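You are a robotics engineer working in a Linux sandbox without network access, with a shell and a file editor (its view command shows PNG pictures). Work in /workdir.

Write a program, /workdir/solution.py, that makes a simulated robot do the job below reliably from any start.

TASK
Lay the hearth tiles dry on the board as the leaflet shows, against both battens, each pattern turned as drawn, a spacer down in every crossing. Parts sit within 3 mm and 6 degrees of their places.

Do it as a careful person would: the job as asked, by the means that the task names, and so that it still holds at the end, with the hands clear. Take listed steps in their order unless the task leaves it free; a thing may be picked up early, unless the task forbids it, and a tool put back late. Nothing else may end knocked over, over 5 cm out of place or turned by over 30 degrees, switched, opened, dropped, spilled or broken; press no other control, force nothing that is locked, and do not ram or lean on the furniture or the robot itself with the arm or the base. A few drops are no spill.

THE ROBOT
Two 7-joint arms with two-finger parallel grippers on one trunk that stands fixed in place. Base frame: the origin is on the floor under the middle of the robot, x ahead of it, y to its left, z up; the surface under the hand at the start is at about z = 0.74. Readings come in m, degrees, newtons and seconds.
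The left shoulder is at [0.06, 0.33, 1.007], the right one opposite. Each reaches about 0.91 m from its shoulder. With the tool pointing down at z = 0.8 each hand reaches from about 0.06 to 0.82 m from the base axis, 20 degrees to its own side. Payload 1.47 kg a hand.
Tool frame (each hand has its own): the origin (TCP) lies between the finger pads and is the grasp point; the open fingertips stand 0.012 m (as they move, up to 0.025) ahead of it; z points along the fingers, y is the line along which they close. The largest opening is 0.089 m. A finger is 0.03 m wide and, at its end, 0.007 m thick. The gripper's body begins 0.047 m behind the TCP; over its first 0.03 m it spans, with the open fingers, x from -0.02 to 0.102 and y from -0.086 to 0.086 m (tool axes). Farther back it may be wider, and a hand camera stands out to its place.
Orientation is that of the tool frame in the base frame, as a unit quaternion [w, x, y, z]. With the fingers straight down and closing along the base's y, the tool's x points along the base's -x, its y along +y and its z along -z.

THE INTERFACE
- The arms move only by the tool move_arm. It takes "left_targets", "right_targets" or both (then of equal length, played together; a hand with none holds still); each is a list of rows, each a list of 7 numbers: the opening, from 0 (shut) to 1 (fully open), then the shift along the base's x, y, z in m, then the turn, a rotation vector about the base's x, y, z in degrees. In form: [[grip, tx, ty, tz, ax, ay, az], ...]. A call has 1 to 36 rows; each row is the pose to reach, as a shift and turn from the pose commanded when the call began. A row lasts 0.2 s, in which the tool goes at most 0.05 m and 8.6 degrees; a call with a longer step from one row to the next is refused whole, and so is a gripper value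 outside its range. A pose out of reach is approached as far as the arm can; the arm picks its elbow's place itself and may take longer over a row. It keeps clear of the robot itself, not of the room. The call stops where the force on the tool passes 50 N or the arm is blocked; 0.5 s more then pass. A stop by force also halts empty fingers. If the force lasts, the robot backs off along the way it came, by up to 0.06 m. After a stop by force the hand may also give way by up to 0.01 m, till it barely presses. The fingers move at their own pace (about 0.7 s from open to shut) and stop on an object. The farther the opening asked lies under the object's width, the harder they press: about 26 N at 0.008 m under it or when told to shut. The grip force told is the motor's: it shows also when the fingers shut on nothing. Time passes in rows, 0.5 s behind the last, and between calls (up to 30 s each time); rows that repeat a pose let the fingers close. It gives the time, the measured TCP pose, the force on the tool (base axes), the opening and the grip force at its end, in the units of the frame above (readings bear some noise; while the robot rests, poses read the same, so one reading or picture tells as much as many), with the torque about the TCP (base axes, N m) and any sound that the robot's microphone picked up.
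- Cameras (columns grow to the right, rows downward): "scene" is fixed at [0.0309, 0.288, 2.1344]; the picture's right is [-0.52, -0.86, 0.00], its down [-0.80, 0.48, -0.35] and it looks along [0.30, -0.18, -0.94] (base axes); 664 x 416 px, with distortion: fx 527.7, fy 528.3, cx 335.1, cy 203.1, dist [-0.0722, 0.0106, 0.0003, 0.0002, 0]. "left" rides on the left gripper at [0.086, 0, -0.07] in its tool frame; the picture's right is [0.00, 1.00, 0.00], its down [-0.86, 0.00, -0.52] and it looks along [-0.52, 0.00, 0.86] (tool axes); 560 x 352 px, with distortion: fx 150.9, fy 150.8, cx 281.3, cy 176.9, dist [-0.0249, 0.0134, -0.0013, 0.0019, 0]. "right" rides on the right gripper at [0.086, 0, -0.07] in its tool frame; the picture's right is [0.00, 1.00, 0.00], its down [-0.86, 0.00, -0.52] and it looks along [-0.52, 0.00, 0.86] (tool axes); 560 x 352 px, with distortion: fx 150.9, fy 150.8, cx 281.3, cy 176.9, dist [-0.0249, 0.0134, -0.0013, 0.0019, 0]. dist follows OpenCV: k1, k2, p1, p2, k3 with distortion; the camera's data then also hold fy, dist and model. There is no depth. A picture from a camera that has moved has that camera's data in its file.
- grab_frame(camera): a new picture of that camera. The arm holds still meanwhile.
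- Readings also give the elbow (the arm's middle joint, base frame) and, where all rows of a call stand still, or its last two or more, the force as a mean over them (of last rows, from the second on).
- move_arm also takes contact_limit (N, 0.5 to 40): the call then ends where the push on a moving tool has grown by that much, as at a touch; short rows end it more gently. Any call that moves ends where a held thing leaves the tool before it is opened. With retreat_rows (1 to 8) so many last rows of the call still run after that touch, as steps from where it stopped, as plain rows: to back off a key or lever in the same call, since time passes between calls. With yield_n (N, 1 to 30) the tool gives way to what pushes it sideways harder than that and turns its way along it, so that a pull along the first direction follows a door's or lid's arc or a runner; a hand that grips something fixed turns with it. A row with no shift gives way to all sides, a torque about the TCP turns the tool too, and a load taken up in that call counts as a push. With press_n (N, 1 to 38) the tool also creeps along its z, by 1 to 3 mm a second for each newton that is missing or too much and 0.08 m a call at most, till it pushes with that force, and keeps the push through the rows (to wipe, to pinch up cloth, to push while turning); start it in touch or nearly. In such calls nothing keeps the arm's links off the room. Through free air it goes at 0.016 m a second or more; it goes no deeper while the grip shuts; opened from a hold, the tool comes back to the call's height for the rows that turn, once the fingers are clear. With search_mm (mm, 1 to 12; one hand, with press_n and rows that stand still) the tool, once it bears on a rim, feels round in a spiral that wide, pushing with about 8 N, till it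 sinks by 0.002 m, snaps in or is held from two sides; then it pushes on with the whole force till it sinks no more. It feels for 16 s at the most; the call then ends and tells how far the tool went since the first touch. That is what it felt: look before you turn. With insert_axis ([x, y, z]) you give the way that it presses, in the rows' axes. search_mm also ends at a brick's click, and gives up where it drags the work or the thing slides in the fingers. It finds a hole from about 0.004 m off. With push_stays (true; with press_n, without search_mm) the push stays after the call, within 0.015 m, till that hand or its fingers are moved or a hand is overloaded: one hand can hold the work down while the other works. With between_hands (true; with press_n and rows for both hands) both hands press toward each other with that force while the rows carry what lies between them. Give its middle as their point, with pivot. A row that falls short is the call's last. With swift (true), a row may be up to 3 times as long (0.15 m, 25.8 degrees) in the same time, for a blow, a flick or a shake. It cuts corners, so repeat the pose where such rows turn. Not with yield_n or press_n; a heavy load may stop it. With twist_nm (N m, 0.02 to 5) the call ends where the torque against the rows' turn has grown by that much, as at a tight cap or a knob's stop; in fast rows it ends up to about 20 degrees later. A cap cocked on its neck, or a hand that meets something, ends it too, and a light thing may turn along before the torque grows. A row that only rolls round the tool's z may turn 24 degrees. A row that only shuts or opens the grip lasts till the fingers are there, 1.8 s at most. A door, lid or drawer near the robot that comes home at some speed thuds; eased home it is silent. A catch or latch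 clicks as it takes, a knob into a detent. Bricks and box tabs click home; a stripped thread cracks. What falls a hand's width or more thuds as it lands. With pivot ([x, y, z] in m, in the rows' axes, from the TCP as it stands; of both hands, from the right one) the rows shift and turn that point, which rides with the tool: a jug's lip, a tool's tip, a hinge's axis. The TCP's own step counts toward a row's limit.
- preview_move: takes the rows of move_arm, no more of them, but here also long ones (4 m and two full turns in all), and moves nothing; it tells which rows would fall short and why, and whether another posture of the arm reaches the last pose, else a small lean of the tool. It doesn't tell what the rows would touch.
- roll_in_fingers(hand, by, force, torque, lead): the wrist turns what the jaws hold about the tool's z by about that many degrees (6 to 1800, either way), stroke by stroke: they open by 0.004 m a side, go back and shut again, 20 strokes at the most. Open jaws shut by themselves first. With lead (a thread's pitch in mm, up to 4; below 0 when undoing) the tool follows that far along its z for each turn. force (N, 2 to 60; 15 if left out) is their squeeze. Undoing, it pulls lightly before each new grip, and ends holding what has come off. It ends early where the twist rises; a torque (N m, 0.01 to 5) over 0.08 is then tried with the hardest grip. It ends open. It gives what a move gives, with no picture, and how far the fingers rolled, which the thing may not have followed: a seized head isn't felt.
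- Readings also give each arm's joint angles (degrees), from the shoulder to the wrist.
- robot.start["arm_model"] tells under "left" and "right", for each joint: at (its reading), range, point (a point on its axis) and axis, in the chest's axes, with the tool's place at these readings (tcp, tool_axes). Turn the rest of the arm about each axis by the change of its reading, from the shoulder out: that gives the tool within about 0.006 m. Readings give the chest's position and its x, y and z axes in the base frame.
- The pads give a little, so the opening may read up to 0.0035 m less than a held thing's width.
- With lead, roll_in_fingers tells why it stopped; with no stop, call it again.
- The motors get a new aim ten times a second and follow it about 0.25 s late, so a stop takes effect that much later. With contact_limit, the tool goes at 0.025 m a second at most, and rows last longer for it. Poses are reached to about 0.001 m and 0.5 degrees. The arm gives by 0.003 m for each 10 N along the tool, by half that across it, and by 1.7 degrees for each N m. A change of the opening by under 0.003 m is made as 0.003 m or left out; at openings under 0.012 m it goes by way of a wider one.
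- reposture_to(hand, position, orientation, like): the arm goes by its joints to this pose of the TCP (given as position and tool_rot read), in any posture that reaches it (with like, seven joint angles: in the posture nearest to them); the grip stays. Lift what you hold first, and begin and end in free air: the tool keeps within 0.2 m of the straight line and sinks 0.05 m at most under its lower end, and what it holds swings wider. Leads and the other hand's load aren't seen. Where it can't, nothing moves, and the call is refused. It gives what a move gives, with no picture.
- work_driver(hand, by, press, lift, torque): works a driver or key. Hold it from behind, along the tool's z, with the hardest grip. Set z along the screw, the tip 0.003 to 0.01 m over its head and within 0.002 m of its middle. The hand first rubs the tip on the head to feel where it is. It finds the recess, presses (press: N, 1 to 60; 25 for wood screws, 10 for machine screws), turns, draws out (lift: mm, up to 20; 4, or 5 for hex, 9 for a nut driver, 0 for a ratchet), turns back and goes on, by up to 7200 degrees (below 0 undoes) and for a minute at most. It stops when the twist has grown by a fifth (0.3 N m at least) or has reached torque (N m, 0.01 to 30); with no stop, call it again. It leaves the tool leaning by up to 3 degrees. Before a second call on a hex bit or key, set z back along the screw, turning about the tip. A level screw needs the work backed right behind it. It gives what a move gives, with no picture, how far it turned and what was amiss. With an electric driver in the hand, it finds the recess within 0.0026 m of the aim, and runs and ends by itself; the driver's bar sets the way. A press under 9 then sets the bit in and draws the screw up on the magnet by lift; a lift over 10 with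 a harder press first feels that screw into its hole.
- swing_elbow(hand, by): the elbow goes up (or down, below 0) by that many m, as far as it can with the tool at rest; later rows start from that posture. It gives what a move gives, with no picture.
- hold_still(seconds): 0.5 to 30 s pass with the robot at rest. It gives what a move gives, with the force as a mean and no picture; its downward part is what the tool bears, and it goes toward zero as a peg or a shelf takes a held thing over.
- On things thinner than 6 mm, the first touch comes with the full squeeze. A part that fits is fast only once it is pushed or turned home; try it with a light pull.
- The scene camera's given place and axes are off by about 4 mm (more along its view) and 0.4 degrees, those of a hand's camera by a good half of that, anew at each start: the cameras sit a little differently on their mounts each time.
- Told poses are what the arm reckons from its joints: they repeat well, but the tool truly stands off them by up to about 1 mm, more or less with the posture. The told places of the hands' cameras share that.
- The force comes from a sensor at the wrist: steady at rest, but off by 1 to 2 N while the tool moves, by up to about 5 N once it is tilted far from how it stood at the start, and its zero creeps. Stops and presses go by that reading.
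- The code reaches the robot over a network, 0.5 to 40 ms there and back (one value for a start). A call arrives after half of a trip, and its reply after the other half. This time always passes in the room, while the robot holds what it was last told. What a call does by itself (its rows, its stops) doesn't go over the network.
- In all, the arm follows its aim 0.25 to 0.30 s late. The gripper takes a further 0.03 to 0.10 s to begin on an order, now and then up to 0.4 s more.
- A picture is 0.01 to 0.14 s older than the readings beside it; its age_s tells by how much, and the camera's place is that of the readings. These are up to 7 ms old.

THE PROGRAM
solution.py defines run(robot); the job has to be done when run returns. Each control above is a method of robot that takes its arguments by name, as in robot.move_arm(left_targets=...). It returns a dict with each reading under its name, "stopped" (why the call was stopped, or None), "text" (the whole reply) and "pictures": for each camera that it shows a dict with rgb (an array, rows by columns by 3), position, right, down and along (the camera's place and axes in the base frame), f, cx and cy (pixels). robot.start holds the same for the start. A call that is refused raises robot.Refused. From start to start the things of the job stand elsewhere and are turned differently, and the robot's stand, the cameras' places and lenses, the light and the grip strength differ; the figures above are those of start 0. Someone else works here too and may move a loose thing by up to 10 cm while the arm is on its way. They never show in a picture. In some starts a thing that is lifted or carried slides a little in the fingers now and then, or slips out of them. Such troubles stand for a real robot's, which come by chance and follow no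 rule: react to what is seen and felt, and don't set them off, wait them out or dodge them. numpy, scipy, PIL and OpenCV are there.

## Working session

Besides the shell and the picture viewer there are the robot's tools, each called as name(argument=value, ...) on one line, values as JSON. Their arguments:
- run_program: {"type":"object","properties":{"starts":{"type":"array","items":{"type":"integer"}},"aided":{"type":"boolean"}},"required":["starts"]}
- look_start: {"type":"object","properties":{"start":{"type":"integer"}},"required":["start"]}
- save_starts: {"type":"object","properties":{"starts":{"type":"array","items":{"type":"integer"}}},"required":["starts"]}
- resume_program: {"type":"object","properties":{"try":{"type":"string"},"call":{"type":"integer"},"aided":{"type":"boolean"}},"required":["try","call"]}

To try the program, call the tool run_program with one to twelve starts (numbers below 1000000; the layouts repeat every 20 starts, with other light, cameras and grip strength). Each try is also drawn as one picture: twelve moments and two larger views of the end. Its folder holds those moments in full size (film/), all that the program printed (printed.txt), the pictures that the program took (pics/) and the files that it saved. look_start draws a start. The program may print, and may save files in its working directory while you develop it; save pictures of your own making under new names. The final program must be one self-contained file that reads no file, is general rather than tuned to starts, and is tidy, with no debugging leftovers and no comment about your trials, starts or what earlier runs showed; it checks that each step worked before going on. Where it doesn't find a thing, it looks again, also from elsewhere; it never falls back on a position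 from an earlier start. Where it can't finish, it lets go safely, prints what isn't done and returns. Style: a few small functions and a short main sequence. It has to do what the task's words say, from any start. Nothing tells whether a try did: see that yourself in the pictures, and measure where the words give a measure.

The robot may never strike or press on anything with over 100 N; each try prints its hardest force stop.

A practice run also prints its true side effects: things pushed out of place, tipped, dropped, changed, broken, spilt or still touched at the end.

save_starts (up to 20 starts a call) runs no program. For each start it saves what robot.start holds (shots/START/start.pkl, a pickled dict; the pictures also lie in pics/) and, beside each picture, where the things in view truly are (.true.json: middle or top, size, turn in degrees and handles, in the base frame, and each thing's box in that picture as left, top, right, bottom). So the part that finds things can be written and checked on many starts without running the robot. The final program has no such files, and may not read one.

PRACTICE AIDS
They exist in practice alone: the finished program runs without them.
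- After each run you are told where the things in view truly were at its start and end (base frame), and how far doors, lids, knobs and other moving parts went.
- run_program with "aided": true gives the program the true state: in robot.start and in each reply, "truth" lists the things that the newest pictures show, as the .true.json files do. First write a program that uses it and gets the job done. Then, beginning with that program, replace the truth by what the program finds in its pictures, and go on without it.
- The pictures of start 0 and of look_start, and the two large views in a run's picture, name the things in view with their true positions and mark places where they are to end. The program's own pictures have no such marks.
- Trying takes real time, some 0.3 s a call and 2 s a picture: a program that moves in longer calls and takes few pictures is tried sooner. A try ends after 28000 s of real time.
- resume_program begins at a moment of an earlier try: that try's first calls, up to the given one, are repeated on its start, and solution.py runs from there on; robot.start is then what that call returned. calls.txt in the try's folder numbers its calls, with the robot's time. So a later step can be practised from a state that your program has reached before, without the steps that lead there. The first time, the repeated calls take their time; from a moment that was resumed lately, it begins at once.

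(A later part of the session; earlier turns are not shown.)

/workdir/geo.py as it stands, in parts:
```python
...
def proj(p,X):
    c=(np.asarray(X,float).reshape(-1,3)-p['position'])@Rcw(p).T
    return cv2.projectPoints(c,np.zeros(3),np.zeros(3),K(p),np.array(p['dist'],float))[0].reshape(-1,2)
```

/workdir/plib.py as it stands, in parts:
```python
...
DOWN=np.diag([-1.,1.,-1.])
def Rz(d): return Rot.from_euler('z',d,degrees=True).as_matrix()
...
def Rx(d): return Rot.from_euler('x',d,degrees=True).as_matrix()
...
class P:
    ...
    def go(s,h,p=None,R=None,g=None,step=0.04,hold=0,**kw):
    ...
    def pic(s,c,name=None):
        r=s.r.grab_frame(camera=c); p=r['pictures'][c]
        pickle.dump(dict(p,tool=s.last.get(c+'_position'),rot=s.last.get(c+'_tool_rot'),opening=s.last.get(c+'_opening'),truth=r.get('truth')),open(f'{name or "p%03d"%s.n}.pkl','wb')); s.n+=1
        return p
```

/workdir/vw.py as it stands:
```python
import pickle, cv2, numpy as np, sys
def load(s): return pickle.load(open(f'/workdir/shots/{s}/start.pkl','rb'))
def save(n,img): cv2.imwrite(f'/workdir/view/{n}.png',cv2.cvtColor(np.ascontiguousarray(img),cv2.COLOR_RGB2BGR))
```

View /workdir/view/leaf.png

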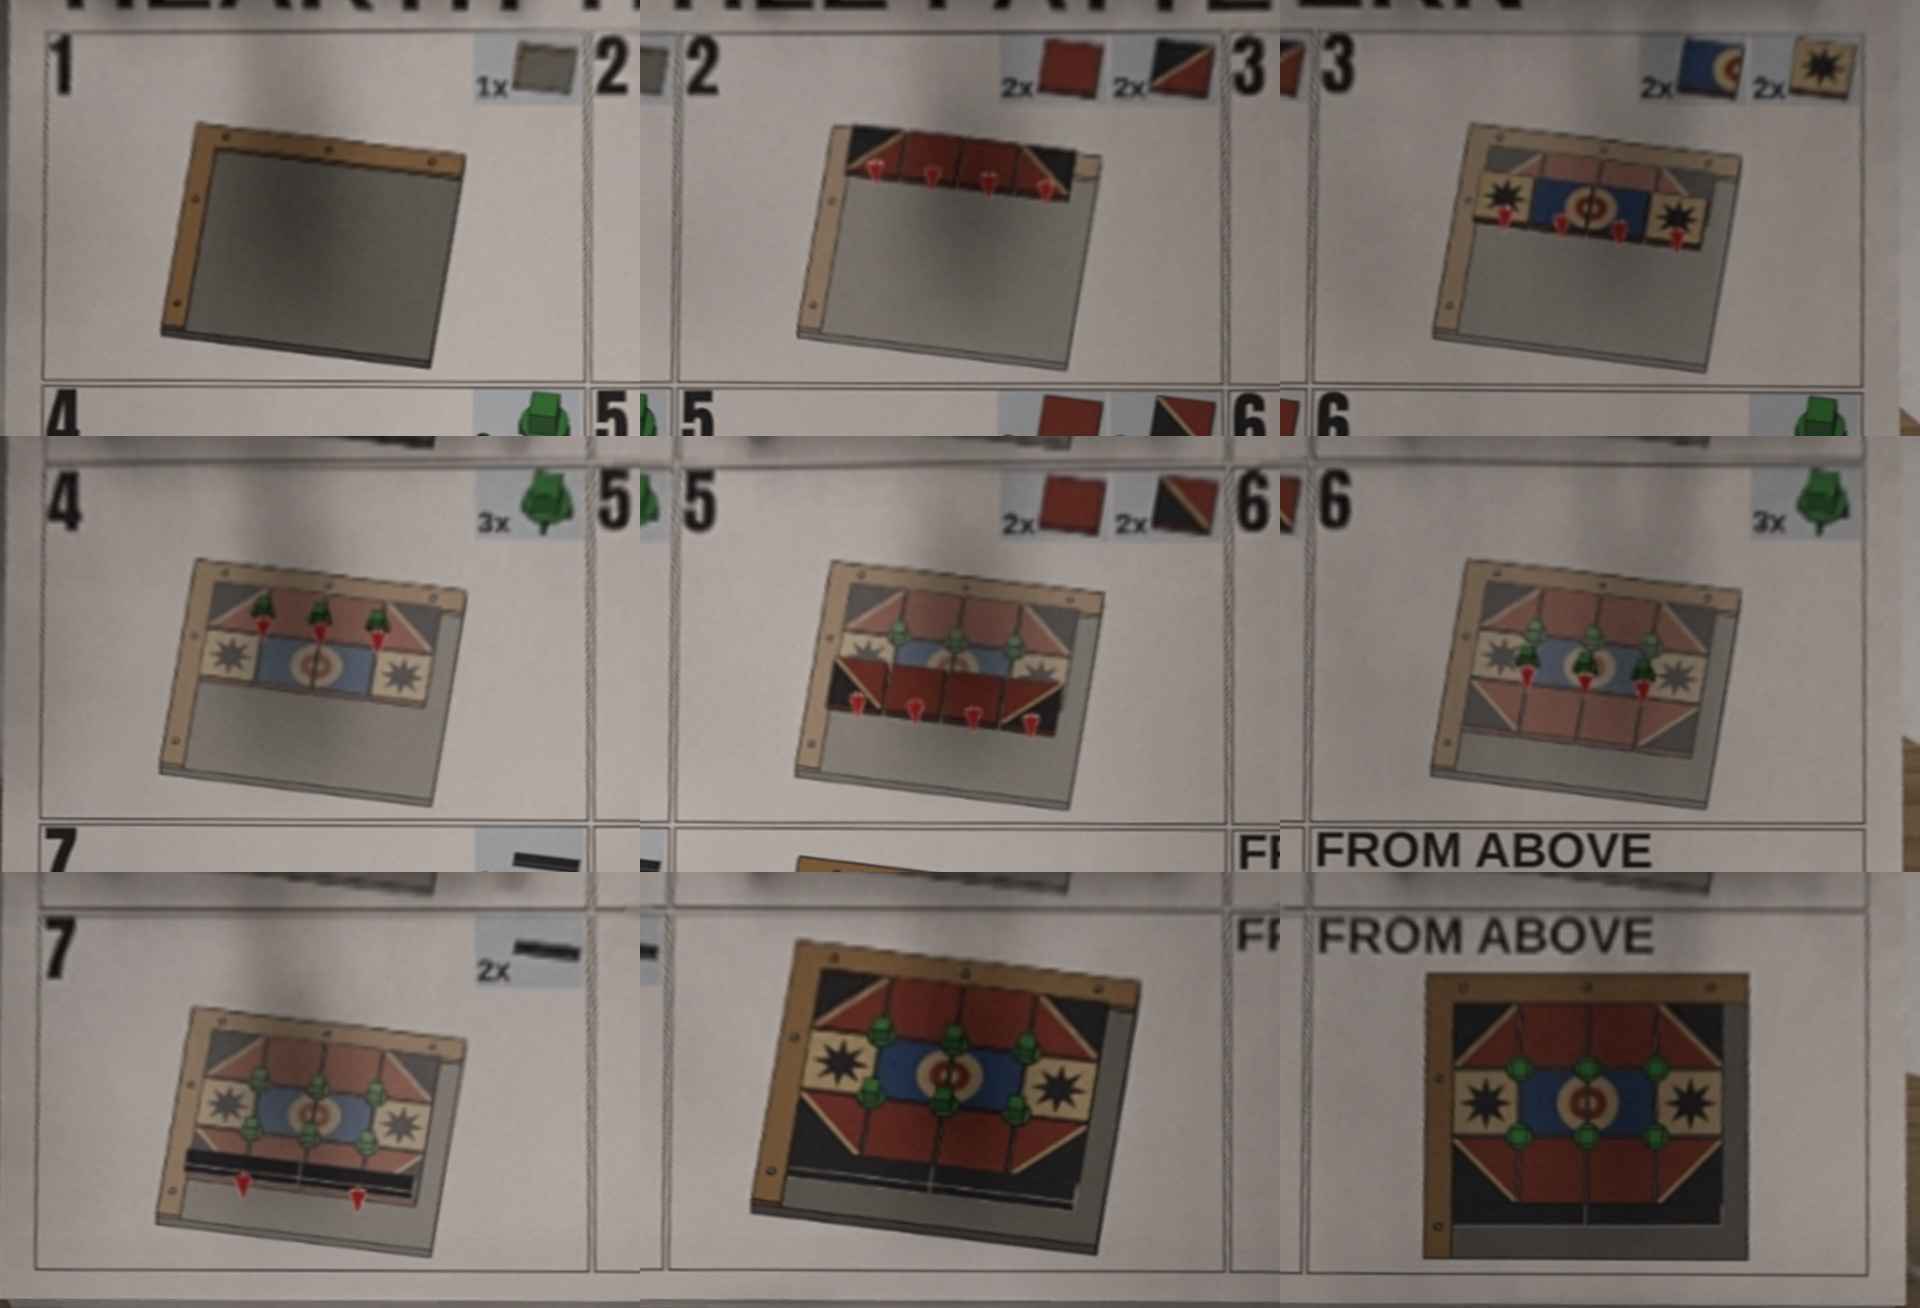

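```bash
cd /workdir; python3 - <<'E'
from vw import *; from geo import *
L=lambda n: pickle.load(open(f'runs/003_start10/{n}.pkl','rb'))
ims=[cv2.resize(L(n)['rgb'],None,fx=1.7,fy=1.7,interpolation=cv2.INTER_CUBIC) for n in ['B0','S0','S1','S2','S3','S4']]
save('parts',np.vstack([np.hstack(ims[i:i+2]) for i in (0,2,4)]))
bl=np.array([0.700,0.210,0.742]); br=np.array([0.648,-0.208,0.742]); tl=np.array([0.847,0.192,1.0057])
u=br-bl; v=tl-bl
p=L('L22'); fu,fv=.82,.15
a,b=np.meshgrid(np.linspace(fu-.13,fu+.13,1200),np.linspace(fv+.15,fv-.15,1000))
X=bl+a[...,None]*u+b[...,None]*v
uv=proj(p,X).reshape(*a.shape,2).astype('f4')
save('above',np.clip(cv2.remap(p['rgb'],uv[...,0],uv[...,1],cv2.INTER_CUBIC)*1.7,0,255).astype('u1'))
print(L('S2')['truth'])
E
```

```text
[{'name': 'tile layout board', 'centre': [0.463, -0.055, 0.75], 'size': [0.26, 0.232, 0.02], 'yaw': 5.0, 'tilt': 0, 'foot_top_z': [0.74, 0.76]}, {'name': 'black and red corner tile', 'centre': [0.46, 0.215, 0.745], 'size': [0.052, 0.052, 0.011], 'yaw': -88.0, 'tilt': 0, 'foot_top_z': [0.74, 0.751]}, {'name': 'plain red tile', 'centre': [0.314, 0.175, 0.745], 'size': [0.052, 0.052, 0.011], 'yaw': -13.0, 'tilt': 0, 'foot_top_z': [0.74, 0.751]}, {'name': 'plain red tile', 'centre': [0.276, -0.293, 0.745], 'size': [0.052, 0.052, 0.011], 'yaw': -122.0, 'tilt': 0, 'foot_top_z': [0.74, 0.751]}, {'name': 'black and red corner tile', 'centre': [0.373, -0.257, 0.745], 'size': [0.052, 0.052, 0.011], 'yaw': 20.0, 'tilt': 0, 'foot_top_z': [0.74, 0.751]}, {'name': 'beige star tile', 'centre': [0.623, -0.33, 0.745], 'size': [0.052, 0.052, 0.011], 'yaw': 81.0, 'tilt': 0, 'foot_top_z': [0.74, 0.751]}, {'name': 'blue half rosette tile', 'centre': [0.585, 0.157, 0.745], 'size': [0.052, 0.052, 0.011], 'yaw': -97.0, 'tilt': 0, 'foot_top_z':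 [0.74, 0.751]}, {'name': 'blue half rosette tile', 'centre': [0.478, -0.228, 0.745], 'size': [0.052, 0.052, 0.011], 'yaw': 0.0, 'tilt': 0, 'foot_top_z': [0.74, 0.751]}, {'name': 'beige star tile', 'centre': [0.356, 0.266, 0.745], 'size': [0.052, 0.052, 0.011], 'yaw': -88.0, 'tilt': 0, 'foot_top_z': [0.74, 0.751]}, {'name': 'black and red corner tile', 'centre': [0.48, 0.131, 0.745], 'size': [0.052, 0.052, 0.011], 'yaw': -15.0, 'tilt': 0, 'foot_top_z': [0.74, 0.751]}, {'name': 'plain red tile', 'centre': [0.607, 0.265, 0.745], 'size': [0.052, 0.052, 0.011], 'yaw': 108.0, 'tilt': 0, 'foot_top_z': [0.74, 0.751]}, {'name': 'plain red tile', 'centre': [0.455, -0.374, 0.745], 'size': [0.052, 0.052, 0.011], 'yaw': 3.0, 'tilt': 0, 'foot_top_z': [0.74, 0.751]}, {'name': 'black and red corner tile', 'centre': [0.577, -0.233, 0.745], 'size': [0.052, 0.052, 0.011], 'yaw': -2.0, 'tilt': 0, 'foot_top_z': [0.74, 0.751]}, {'name': 'green tile spacer', 'centre': [0.396, 0.167, 0.753], 'size': [0.022, 0.022, 0.026], 'yaw': 173.0, 'tilt': 0, 'foot_top_z': [0.74, 0.766]}, {'name': 'green tile spacer', 'centre': [0.269, 0.056, 0.753], 'size': [0.022, 0.022, 0.026], 'yaw': -179.0, 'tilt': 0, 'foot_top_z': [0.74, 0.766]}, {'name': 'green tile spacer', 'centre': [0.277, 0.007, 0.753], 'size': [0.022, 0.022, 0.026], 'yaw': 94.0, 'tilt': 0, 'foot_top_z': [0.74, 0.766]}]
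```

View /workdir/view/parts.png

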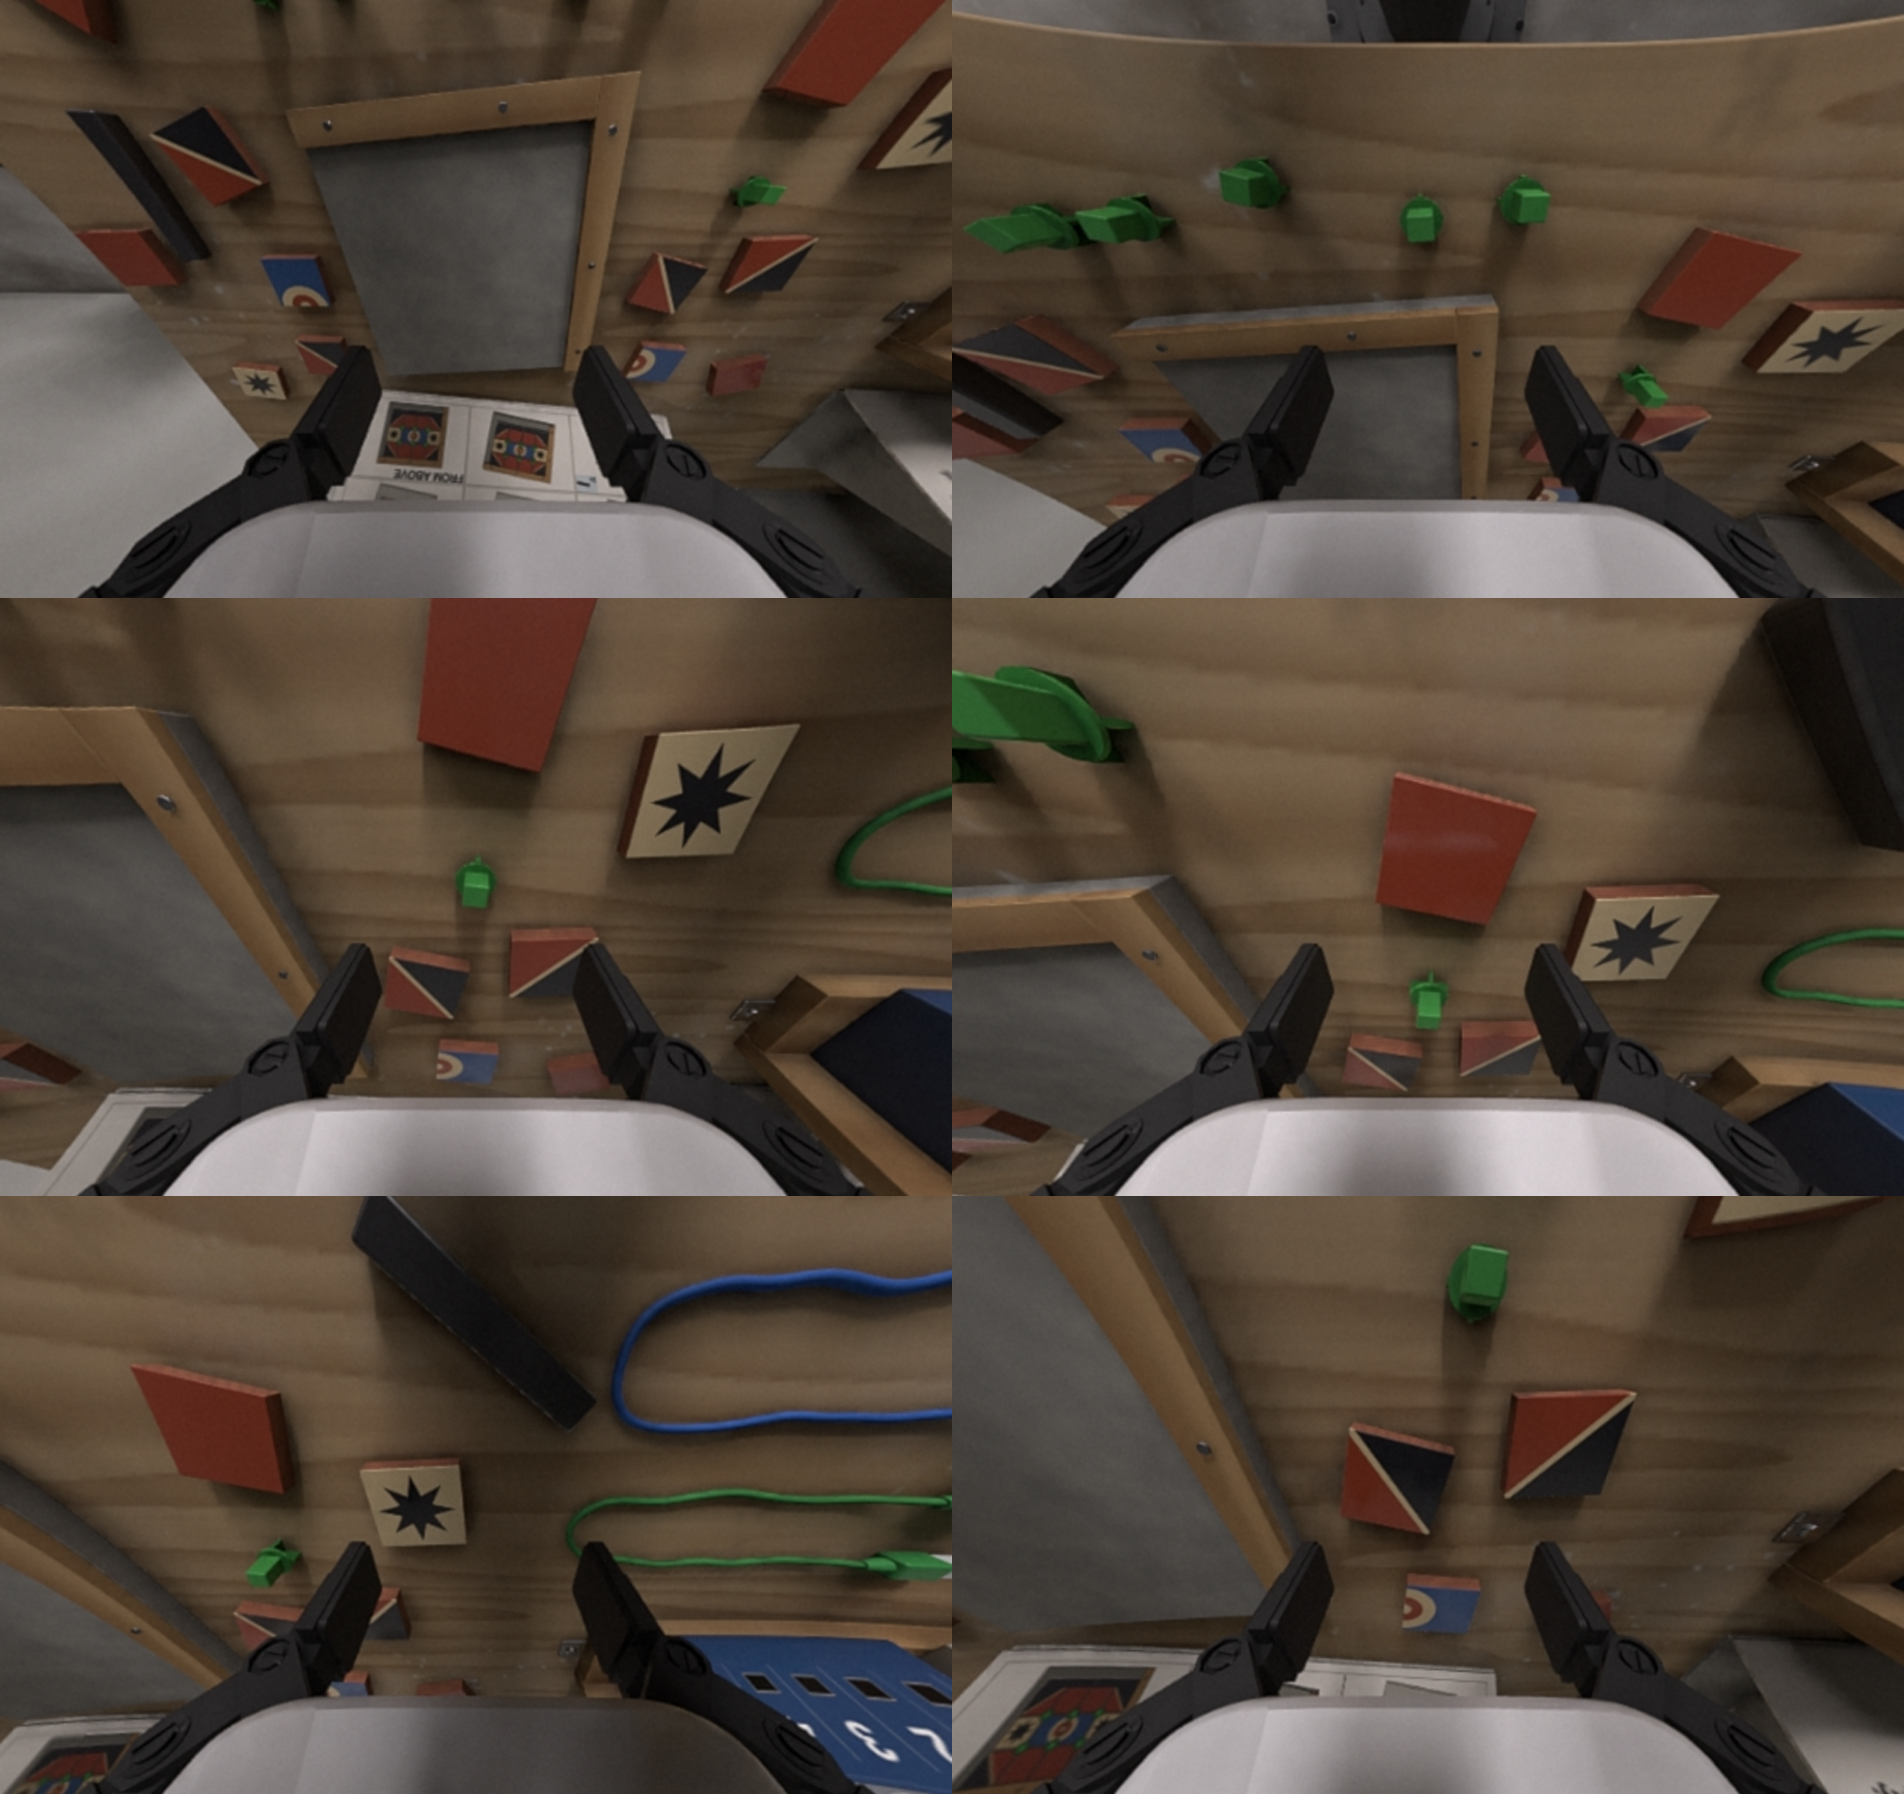

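View /workdir/view/above.png

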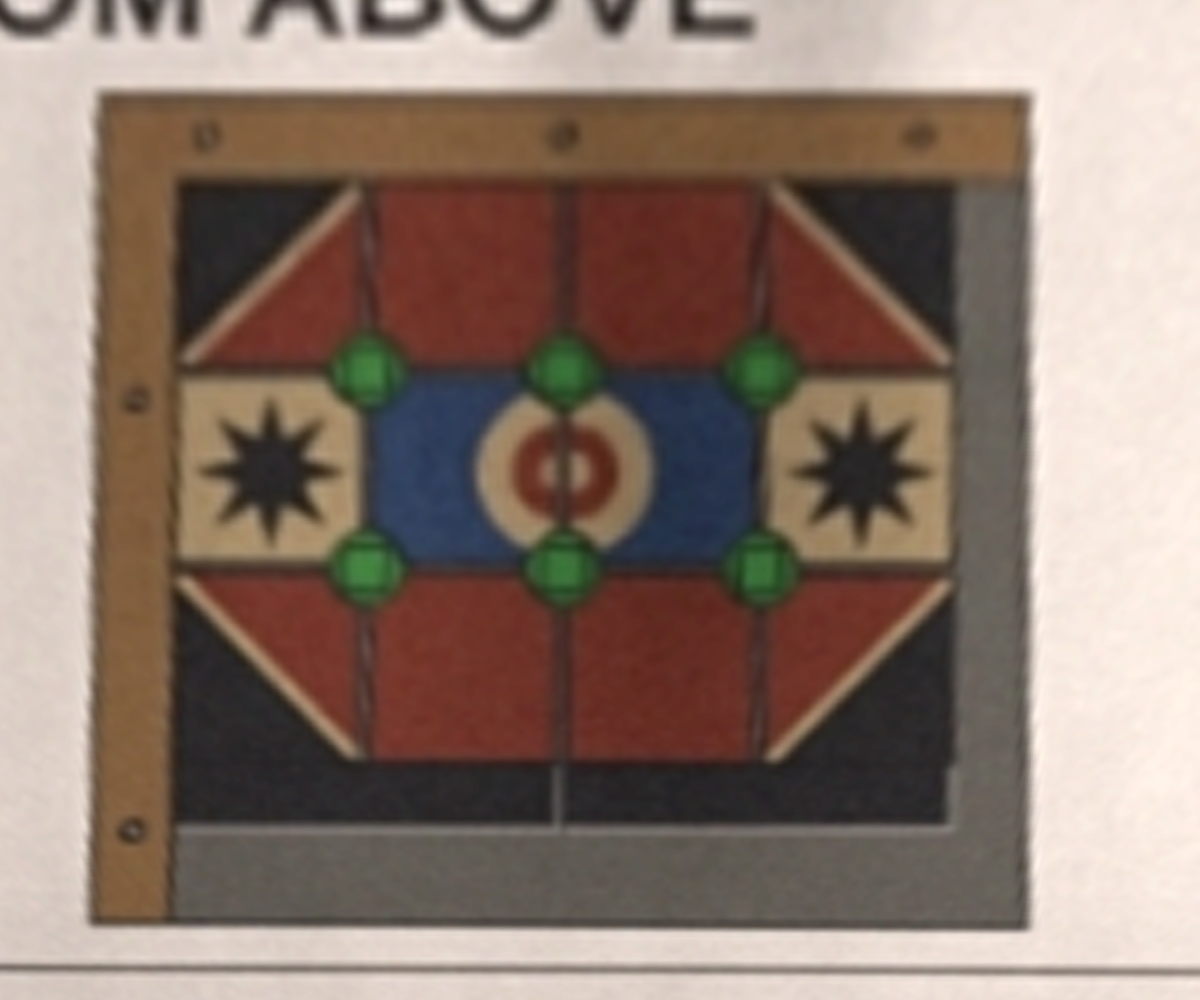

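```bash
cd /workdir; cat > probe2.py <<'E'
def quat(R):
    q=Rot.from_matrix(R).as_quat(); return [float(q[3]),*map(float,q[:3])]
def run(robot):
    a=P(robot)
    R=Rz(-7)@DOWN
    a.go('left',[0.396,0.167,0.83],R,g=0.4)
    a.go('left',[0.396,0.167,0.781],R,hold=1)
    a.pic('left','G0')
    r=a.go('left',[0.396,0.167,0.781],R,g=0.0,hold=4); print(r['text'])
    a.pic('left','G1')
    a.go('left',[0.42,0.167,1.05],DOWN,hold=1)
    a.pic('left','G2')
    RR=np.c_[[0,0,1.],[1.,0,0],[0,1.,0]]
    a.go('right',[0.42,-0.2,0.919],RR)
    a.go('right',[0.42,0.035,0.919],RR,hold=1); print(a.last['text'])
    a.go('left',[0.42,0.0,1.06],DOWN,hold=1); a.pic('right','H0')
    a.go('left',[0.42,-0.005,1.035],DOWN,hold=1); a.pic('right','H1'); print(a.last['text'])
    a.go('left',[0.42,-0.01,1.03],DOWN,hold=1); a.pic('right','H2'); print(a.last['text'])
    a.go('left',[0.42,-0.005,1.035],Rz(45)@DOWN,hold=1); a.pic('right','H3'); print(a.last['text'])
    a.go('left',[0.42,-0.005,1.035],Rz(90)@DOWN,hold=1); a.pic('right','H4'); print(a.last['text'])
    a.go('left',[0.42,0.02,1.01],Rz(90)@DOWN,hold=1); a.pic('right','H5'); print(a.last['text'])
    a.go('left',[0.42,0.0,1.06],DOWN,hold=1)
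    a.go('left',[0.42,0.012,1.035],Rx(-45)@DOWN,hold=1); a.pic('right','H6'); print(a.last['text'])
E
cat plib.py probe2.py > solution.py
```

```text
(no output)
```

run_program(starts=[10])

```text
start 10: the program ran to its end; ended at 27 s after 24 calls; force stops 0; side effects: hearth spacer0 is still touched; picture: runs/004_start10/film.png
truly, at the start (base frame, m): tile layout board middle [0.463, -0.055, 0.75], turned 5.0 degrees; black and red corner tile middle [0.46, 0.215, 0.745], turned -88.0 degrees; plain red tile middle [0.314, 0.175, 0.745], turned -13.0 degrees; plain red tile middle [0.276, -0.293, 0.745], turned -122.0 degrees; black and red corner tile middle [0.373, -0.257, 0.745], turned 20.0 degrees; beige star tile middle [0.623, -0.33, 0.745], turned 81.0 degrees; blue half rosette tile middle [0.585, 0.157, 0.745], turned -97.0 degrees; blue half rosette tile middle [0.478, -0.228, 0.745], turned 0.0 degrees; beige star tile middle [0.356, 0.266, 0.745], turned -88.0 degrees; black and red corner tile middle [0.48, 0.131, 0.745], turned -15.0 degrees; plain red tile middle [0.607, 0.265, 0.745], turned 108.0 degrees; plain red tile middle [0.455, -0.374, 0.745], turned 3.0 degrees; black and red corner tile middle [0.577, -0.233, 0.745], turned -2.0 degrees; green tile spacer middle [0.396, 0.167, 0.753], turned 173.0 degrees; green tile spacer middle [0.269, 0.056, 0.753], turned -179.0 degrees; green tile spacer middle [0.277, 0.007, 0.753], turned 94.0 degrees
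truly, at the end (base frame, m): tile layout board middle [0.463, -0.055, 0.75], turned 5.0 degrees; black and red corner tile middle [0.46, 0.215, 0.745], turned -88.0 degrees; plain red tile middle [0.314, 0.175, 0.745], turned -13.0 degrees; plain red tile middle [0.276, -0.293, 0.745], turned -122.0 degrees; black and red corner tile middle [0.373, -0.257, 0.745], turned 20.0 degrees; beige star tile middle [0.623, -0.33, 0.745], turned 81.0 degrees; blue half rosette tile middle [0.585, 0.157, 0.745], turned -97.0 degrees; blue half rosette tile middle [0.478, -0.228, 0.745], turned 0.0 degrees; beige star tile middle [0.356, 0.266, 0.745], turned -88.0 degrees; black and red corner tile middle [0.48, 0.131, 0.745], turned -15.0 degrees; plain red tile middle [0.607, 0.265, 0.745], turned 108.0 degrees; plain red tile middle [0.455, -0.374, 0.745], turned 3.0 degrees; black and red corner tile middle [0.577, -0.233, 0.745], turned -2.0 degrees; green tile spacer middle [0.419, -0.007, 1.016], turned -180.0 degrees; green tile spacer middle [0.269, 0.056, 0.753], turned -179.0 degrees; green tile spacer middle [0.277, 0.007, 0.753], turned 94.0 degrees

left joints allow a turn about the tool's z of: [80.0, -260.0]
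chest position: [0.0001, -0.0001, 1.007]
chest axes: [[1.0, 0.0, 0.0], [0.0, 1.0, 0.0], [0.0, 0.0, 1.0]]
time: 20.6
left_position: [0.4197, -0.0058, 1.0345]
left_tool_rot: [0.0, 0.707, -0.707, 0.0]
left_contact_force: [0.0, -0.6, 0.2]
left_moment: [0.1, 0.0, -0.01]
left_opening: 0.012
left_gripper_force: 25.8
left_joint angles: [35.8, 2.5, 7.4, 102.9, -0.4, 74.6, -46.7]
left_elbow: [0.1089, 0.286, 1.2971]
right_position: [0.4204, 0.0354, 0.9188]
right_tool_rot: [-0.5, 0.5, 0.5, 0.5]
right_contact_force: [0.9, -1.0, 0.6]
right_moment: [0.01, 0.11, 0.16]
right_opening: 0.0887
right_gripper_force: 0.1
right_joint angles: [124.3, -84.9, -95.7, 140.5, 53.6, 9.3, -145.2]
right_elbow: [0.268, -0.5421, 1.028]
left joints allow a turn about the tool's z of: [120.0, -220.0]
chest position: [0.0001, -0.0001, 1.007]
chest axes: [[1.0, 0.0, 0.0], [0.0, 1.0, 0.0], [0.0, 0.0, 1.0]]
time: 21.5
left_position: [0.42, 0.0204, 1.0102]
left_tool_rot: [0.001, -0.707, 0.708, 0.0]
left_contact_force: [0.0, -0.5, -0.3]
left_moment: [0.07, 0.0, -0.01]
left_opening: 0.012
left_gripper_force: 26.4
left_joint angles: [34.4, -0.4, 6.3, 110.3, 0.0, 70.1, -49.4]
left_elbow: [0.0982, 0.297, 1.3]
right_position: [0.4204, 0.0356, 0.9188]
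right_tool_rot: [0.5, -0.5, -0.5, -0.5]
right_contact_force: [0.7, -1.2, 0.7]
right_moment: [0.0, 0.11, 0.13]
right_opening: 0.0887
right_gripper_force: 0.0
right_joint angles: [124.4, -84.9, -95.7, 140.5, 53.6, 9.3, -145.2]
right_elbow: [0.268, -0.5421, 1.028]
left joints allow a turn about the tool's z of: [120.0, -220.0]
chest position: [0.0001, -0.0001, 1.007]
chest axes: [[1.0, 0.0, 0.0], [0.0, 1.0, 0.0], [0.0, 0.0, 1.0]]
time: 26.8
left_position: [0.4192, 0.0124, 1.0351]
left_tool_rot: [0.0, -0.001, 0.924, -0.381]
left_contact_force: [0.0, -0.9, 0.0]
left_moment: [0.1, 0.0, -0.01]
left_opening: 0.012
left_gripper_force: 25.8
left_joint angles: [69.1, -18.6, -37.4, 133.4, 39.7, 43.6, -174.3]
left_elbow: [0.071, 0.3921, 1.2981]
right_position: [0.4203, 0.0355, 0.9189]
right_tool_rot: [0.5, -0.5, -0.5, -0.5]
right_contact_force: [0.6, -1.3, 0.5]
right_moment: [0.02, 0.12, 0.1]
right_opening: 0.0887
right_gripper_force: 0.1
right_joint angles: [124.3, -84.9, -95.7, 140.5, 53.6, 9.3, -145.2]
right_elbow: [0.268, -0.5421, 1.028]
left joints allow a turn about the tool's z of: [70.0, -360.0]
chest position: [0.0001, -0.0001, 1.007]
chest axes: [[1.0, 0.0, 0.0], [0.0, 1.0, 0.0], [0.0, 0.0, 1.0]]
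```

```bash
cd /workdir; python3 - <<'E'
from vw import *; from geo import *
L=lambda n: pickle.load(open(f'runs/004_start10/{n}.pkl','rb'))
ims=[cv2.resize(np.clip(L(n)['rgb']*1.4,0,255).astype('u1')[:300,110:450],None,fx=1.8,fy=1.8,interpolation=cv2.INTER_CUBIC) for n in ['G0','G1','G2','H0','H1','H2','H3','H5','H6']]
save('parts',np.vstack([np.hstack(ims[i:i+3]) for i in (0,3,6)]))
E
```

```text
(no output)
```

View /workdir/view/parts.png

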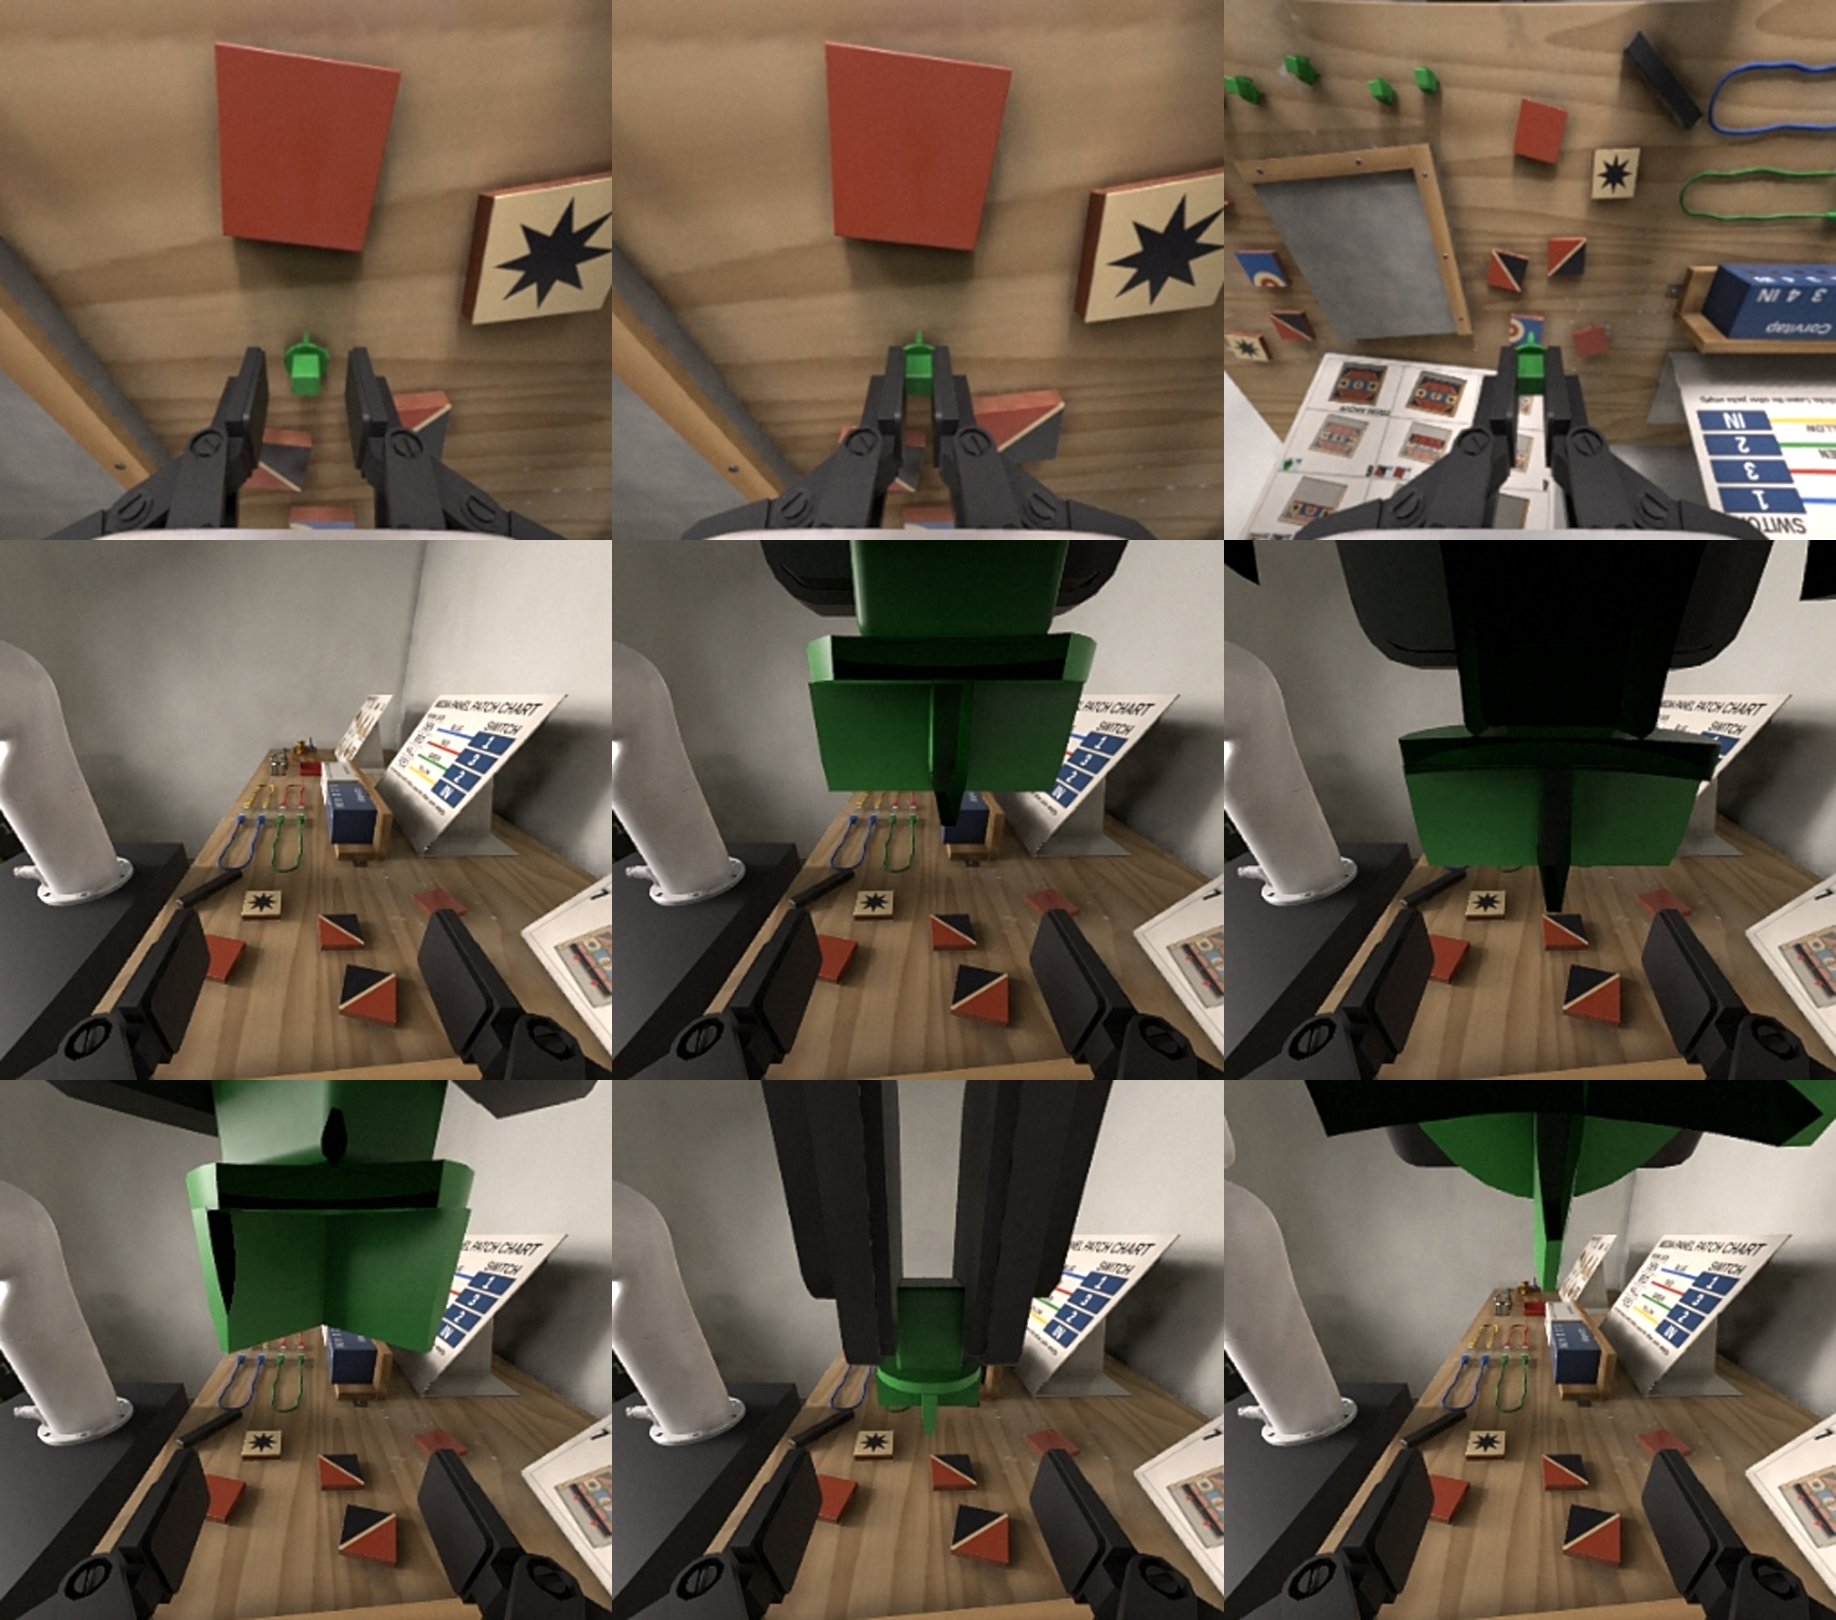

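```bash
cd /workdir; grep -E "left_position|left_opening" runs/004_start10/printed.txt; python3 - <<'E'
from vw import *; from geo import *
L=lambda n: pickle.load(open(f'runs/004_start10/{n}.pkl','rb'))
def rect(n,y,zc,half=0.02,s=20000):
    p=L(n); print(n,p['position'])
    a,b=np.meshgrid(np.arange(-half,half,1/s),np.arange(half,-half,-1/s))
    X=np.stack([0.42+a,np.full_like(a,y),zc+b],-1)
    uv=proj(p,X).reshape(*a.shape,2).astype('f4')
    im=cv2.remap(p['rgb'],uv[...,0],uv[...,1],cv2.INTER_CUBIC)
    im=((im/255.)**0.55*255).astype('u1')
    for k in range(0,im.shape[0],100):
        im[k,::4]=(255,0,255); im[::4,k]=(255,0,255)
    return im
save('parts',np.vstack([np.hstack([rect('H1',-0.0058,1.0345-0.025),rect('H4',-0.0058,1.0345-0.025)]),np.hstack([rect('H5',0.0204,1.0102-0.025),rect('H5',0.0204-0.011,1.0102-0.025)])]))
E
```

```text
left_position: [0.3962, 0.1667, 0.7809]
left_opening: 0.012
left_position: [0.42, 0.1672, 1.0503]
left_opening: 0.012
left_position: [0.4206, -0.0046, 1.035]
left_opening: 0.012
left_position: [0.4202, -0.0102, 1.0299]
left_opening: 0.012
left_position: [0.4198, -0.0047, 1.0358]
left_opening: 0.012
left_position: [0.4197, -0.0058, 1.0345]
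left_opening: 0.012
left_position: [0.42, 0.0204, 1.0102]
left_opening: 0.012
left_position: [0.4192, 0.0124, 1.0351]
left_opening: 0.012
H1 [ 0.4198 -0.0343  1.0044]
H4 [ 0.4198 -0.0344  1.0044]
H5 [ 0.4197 -0.0342  1.0044]
H5 [ 0.4197 -0.0342  1.0044]
```

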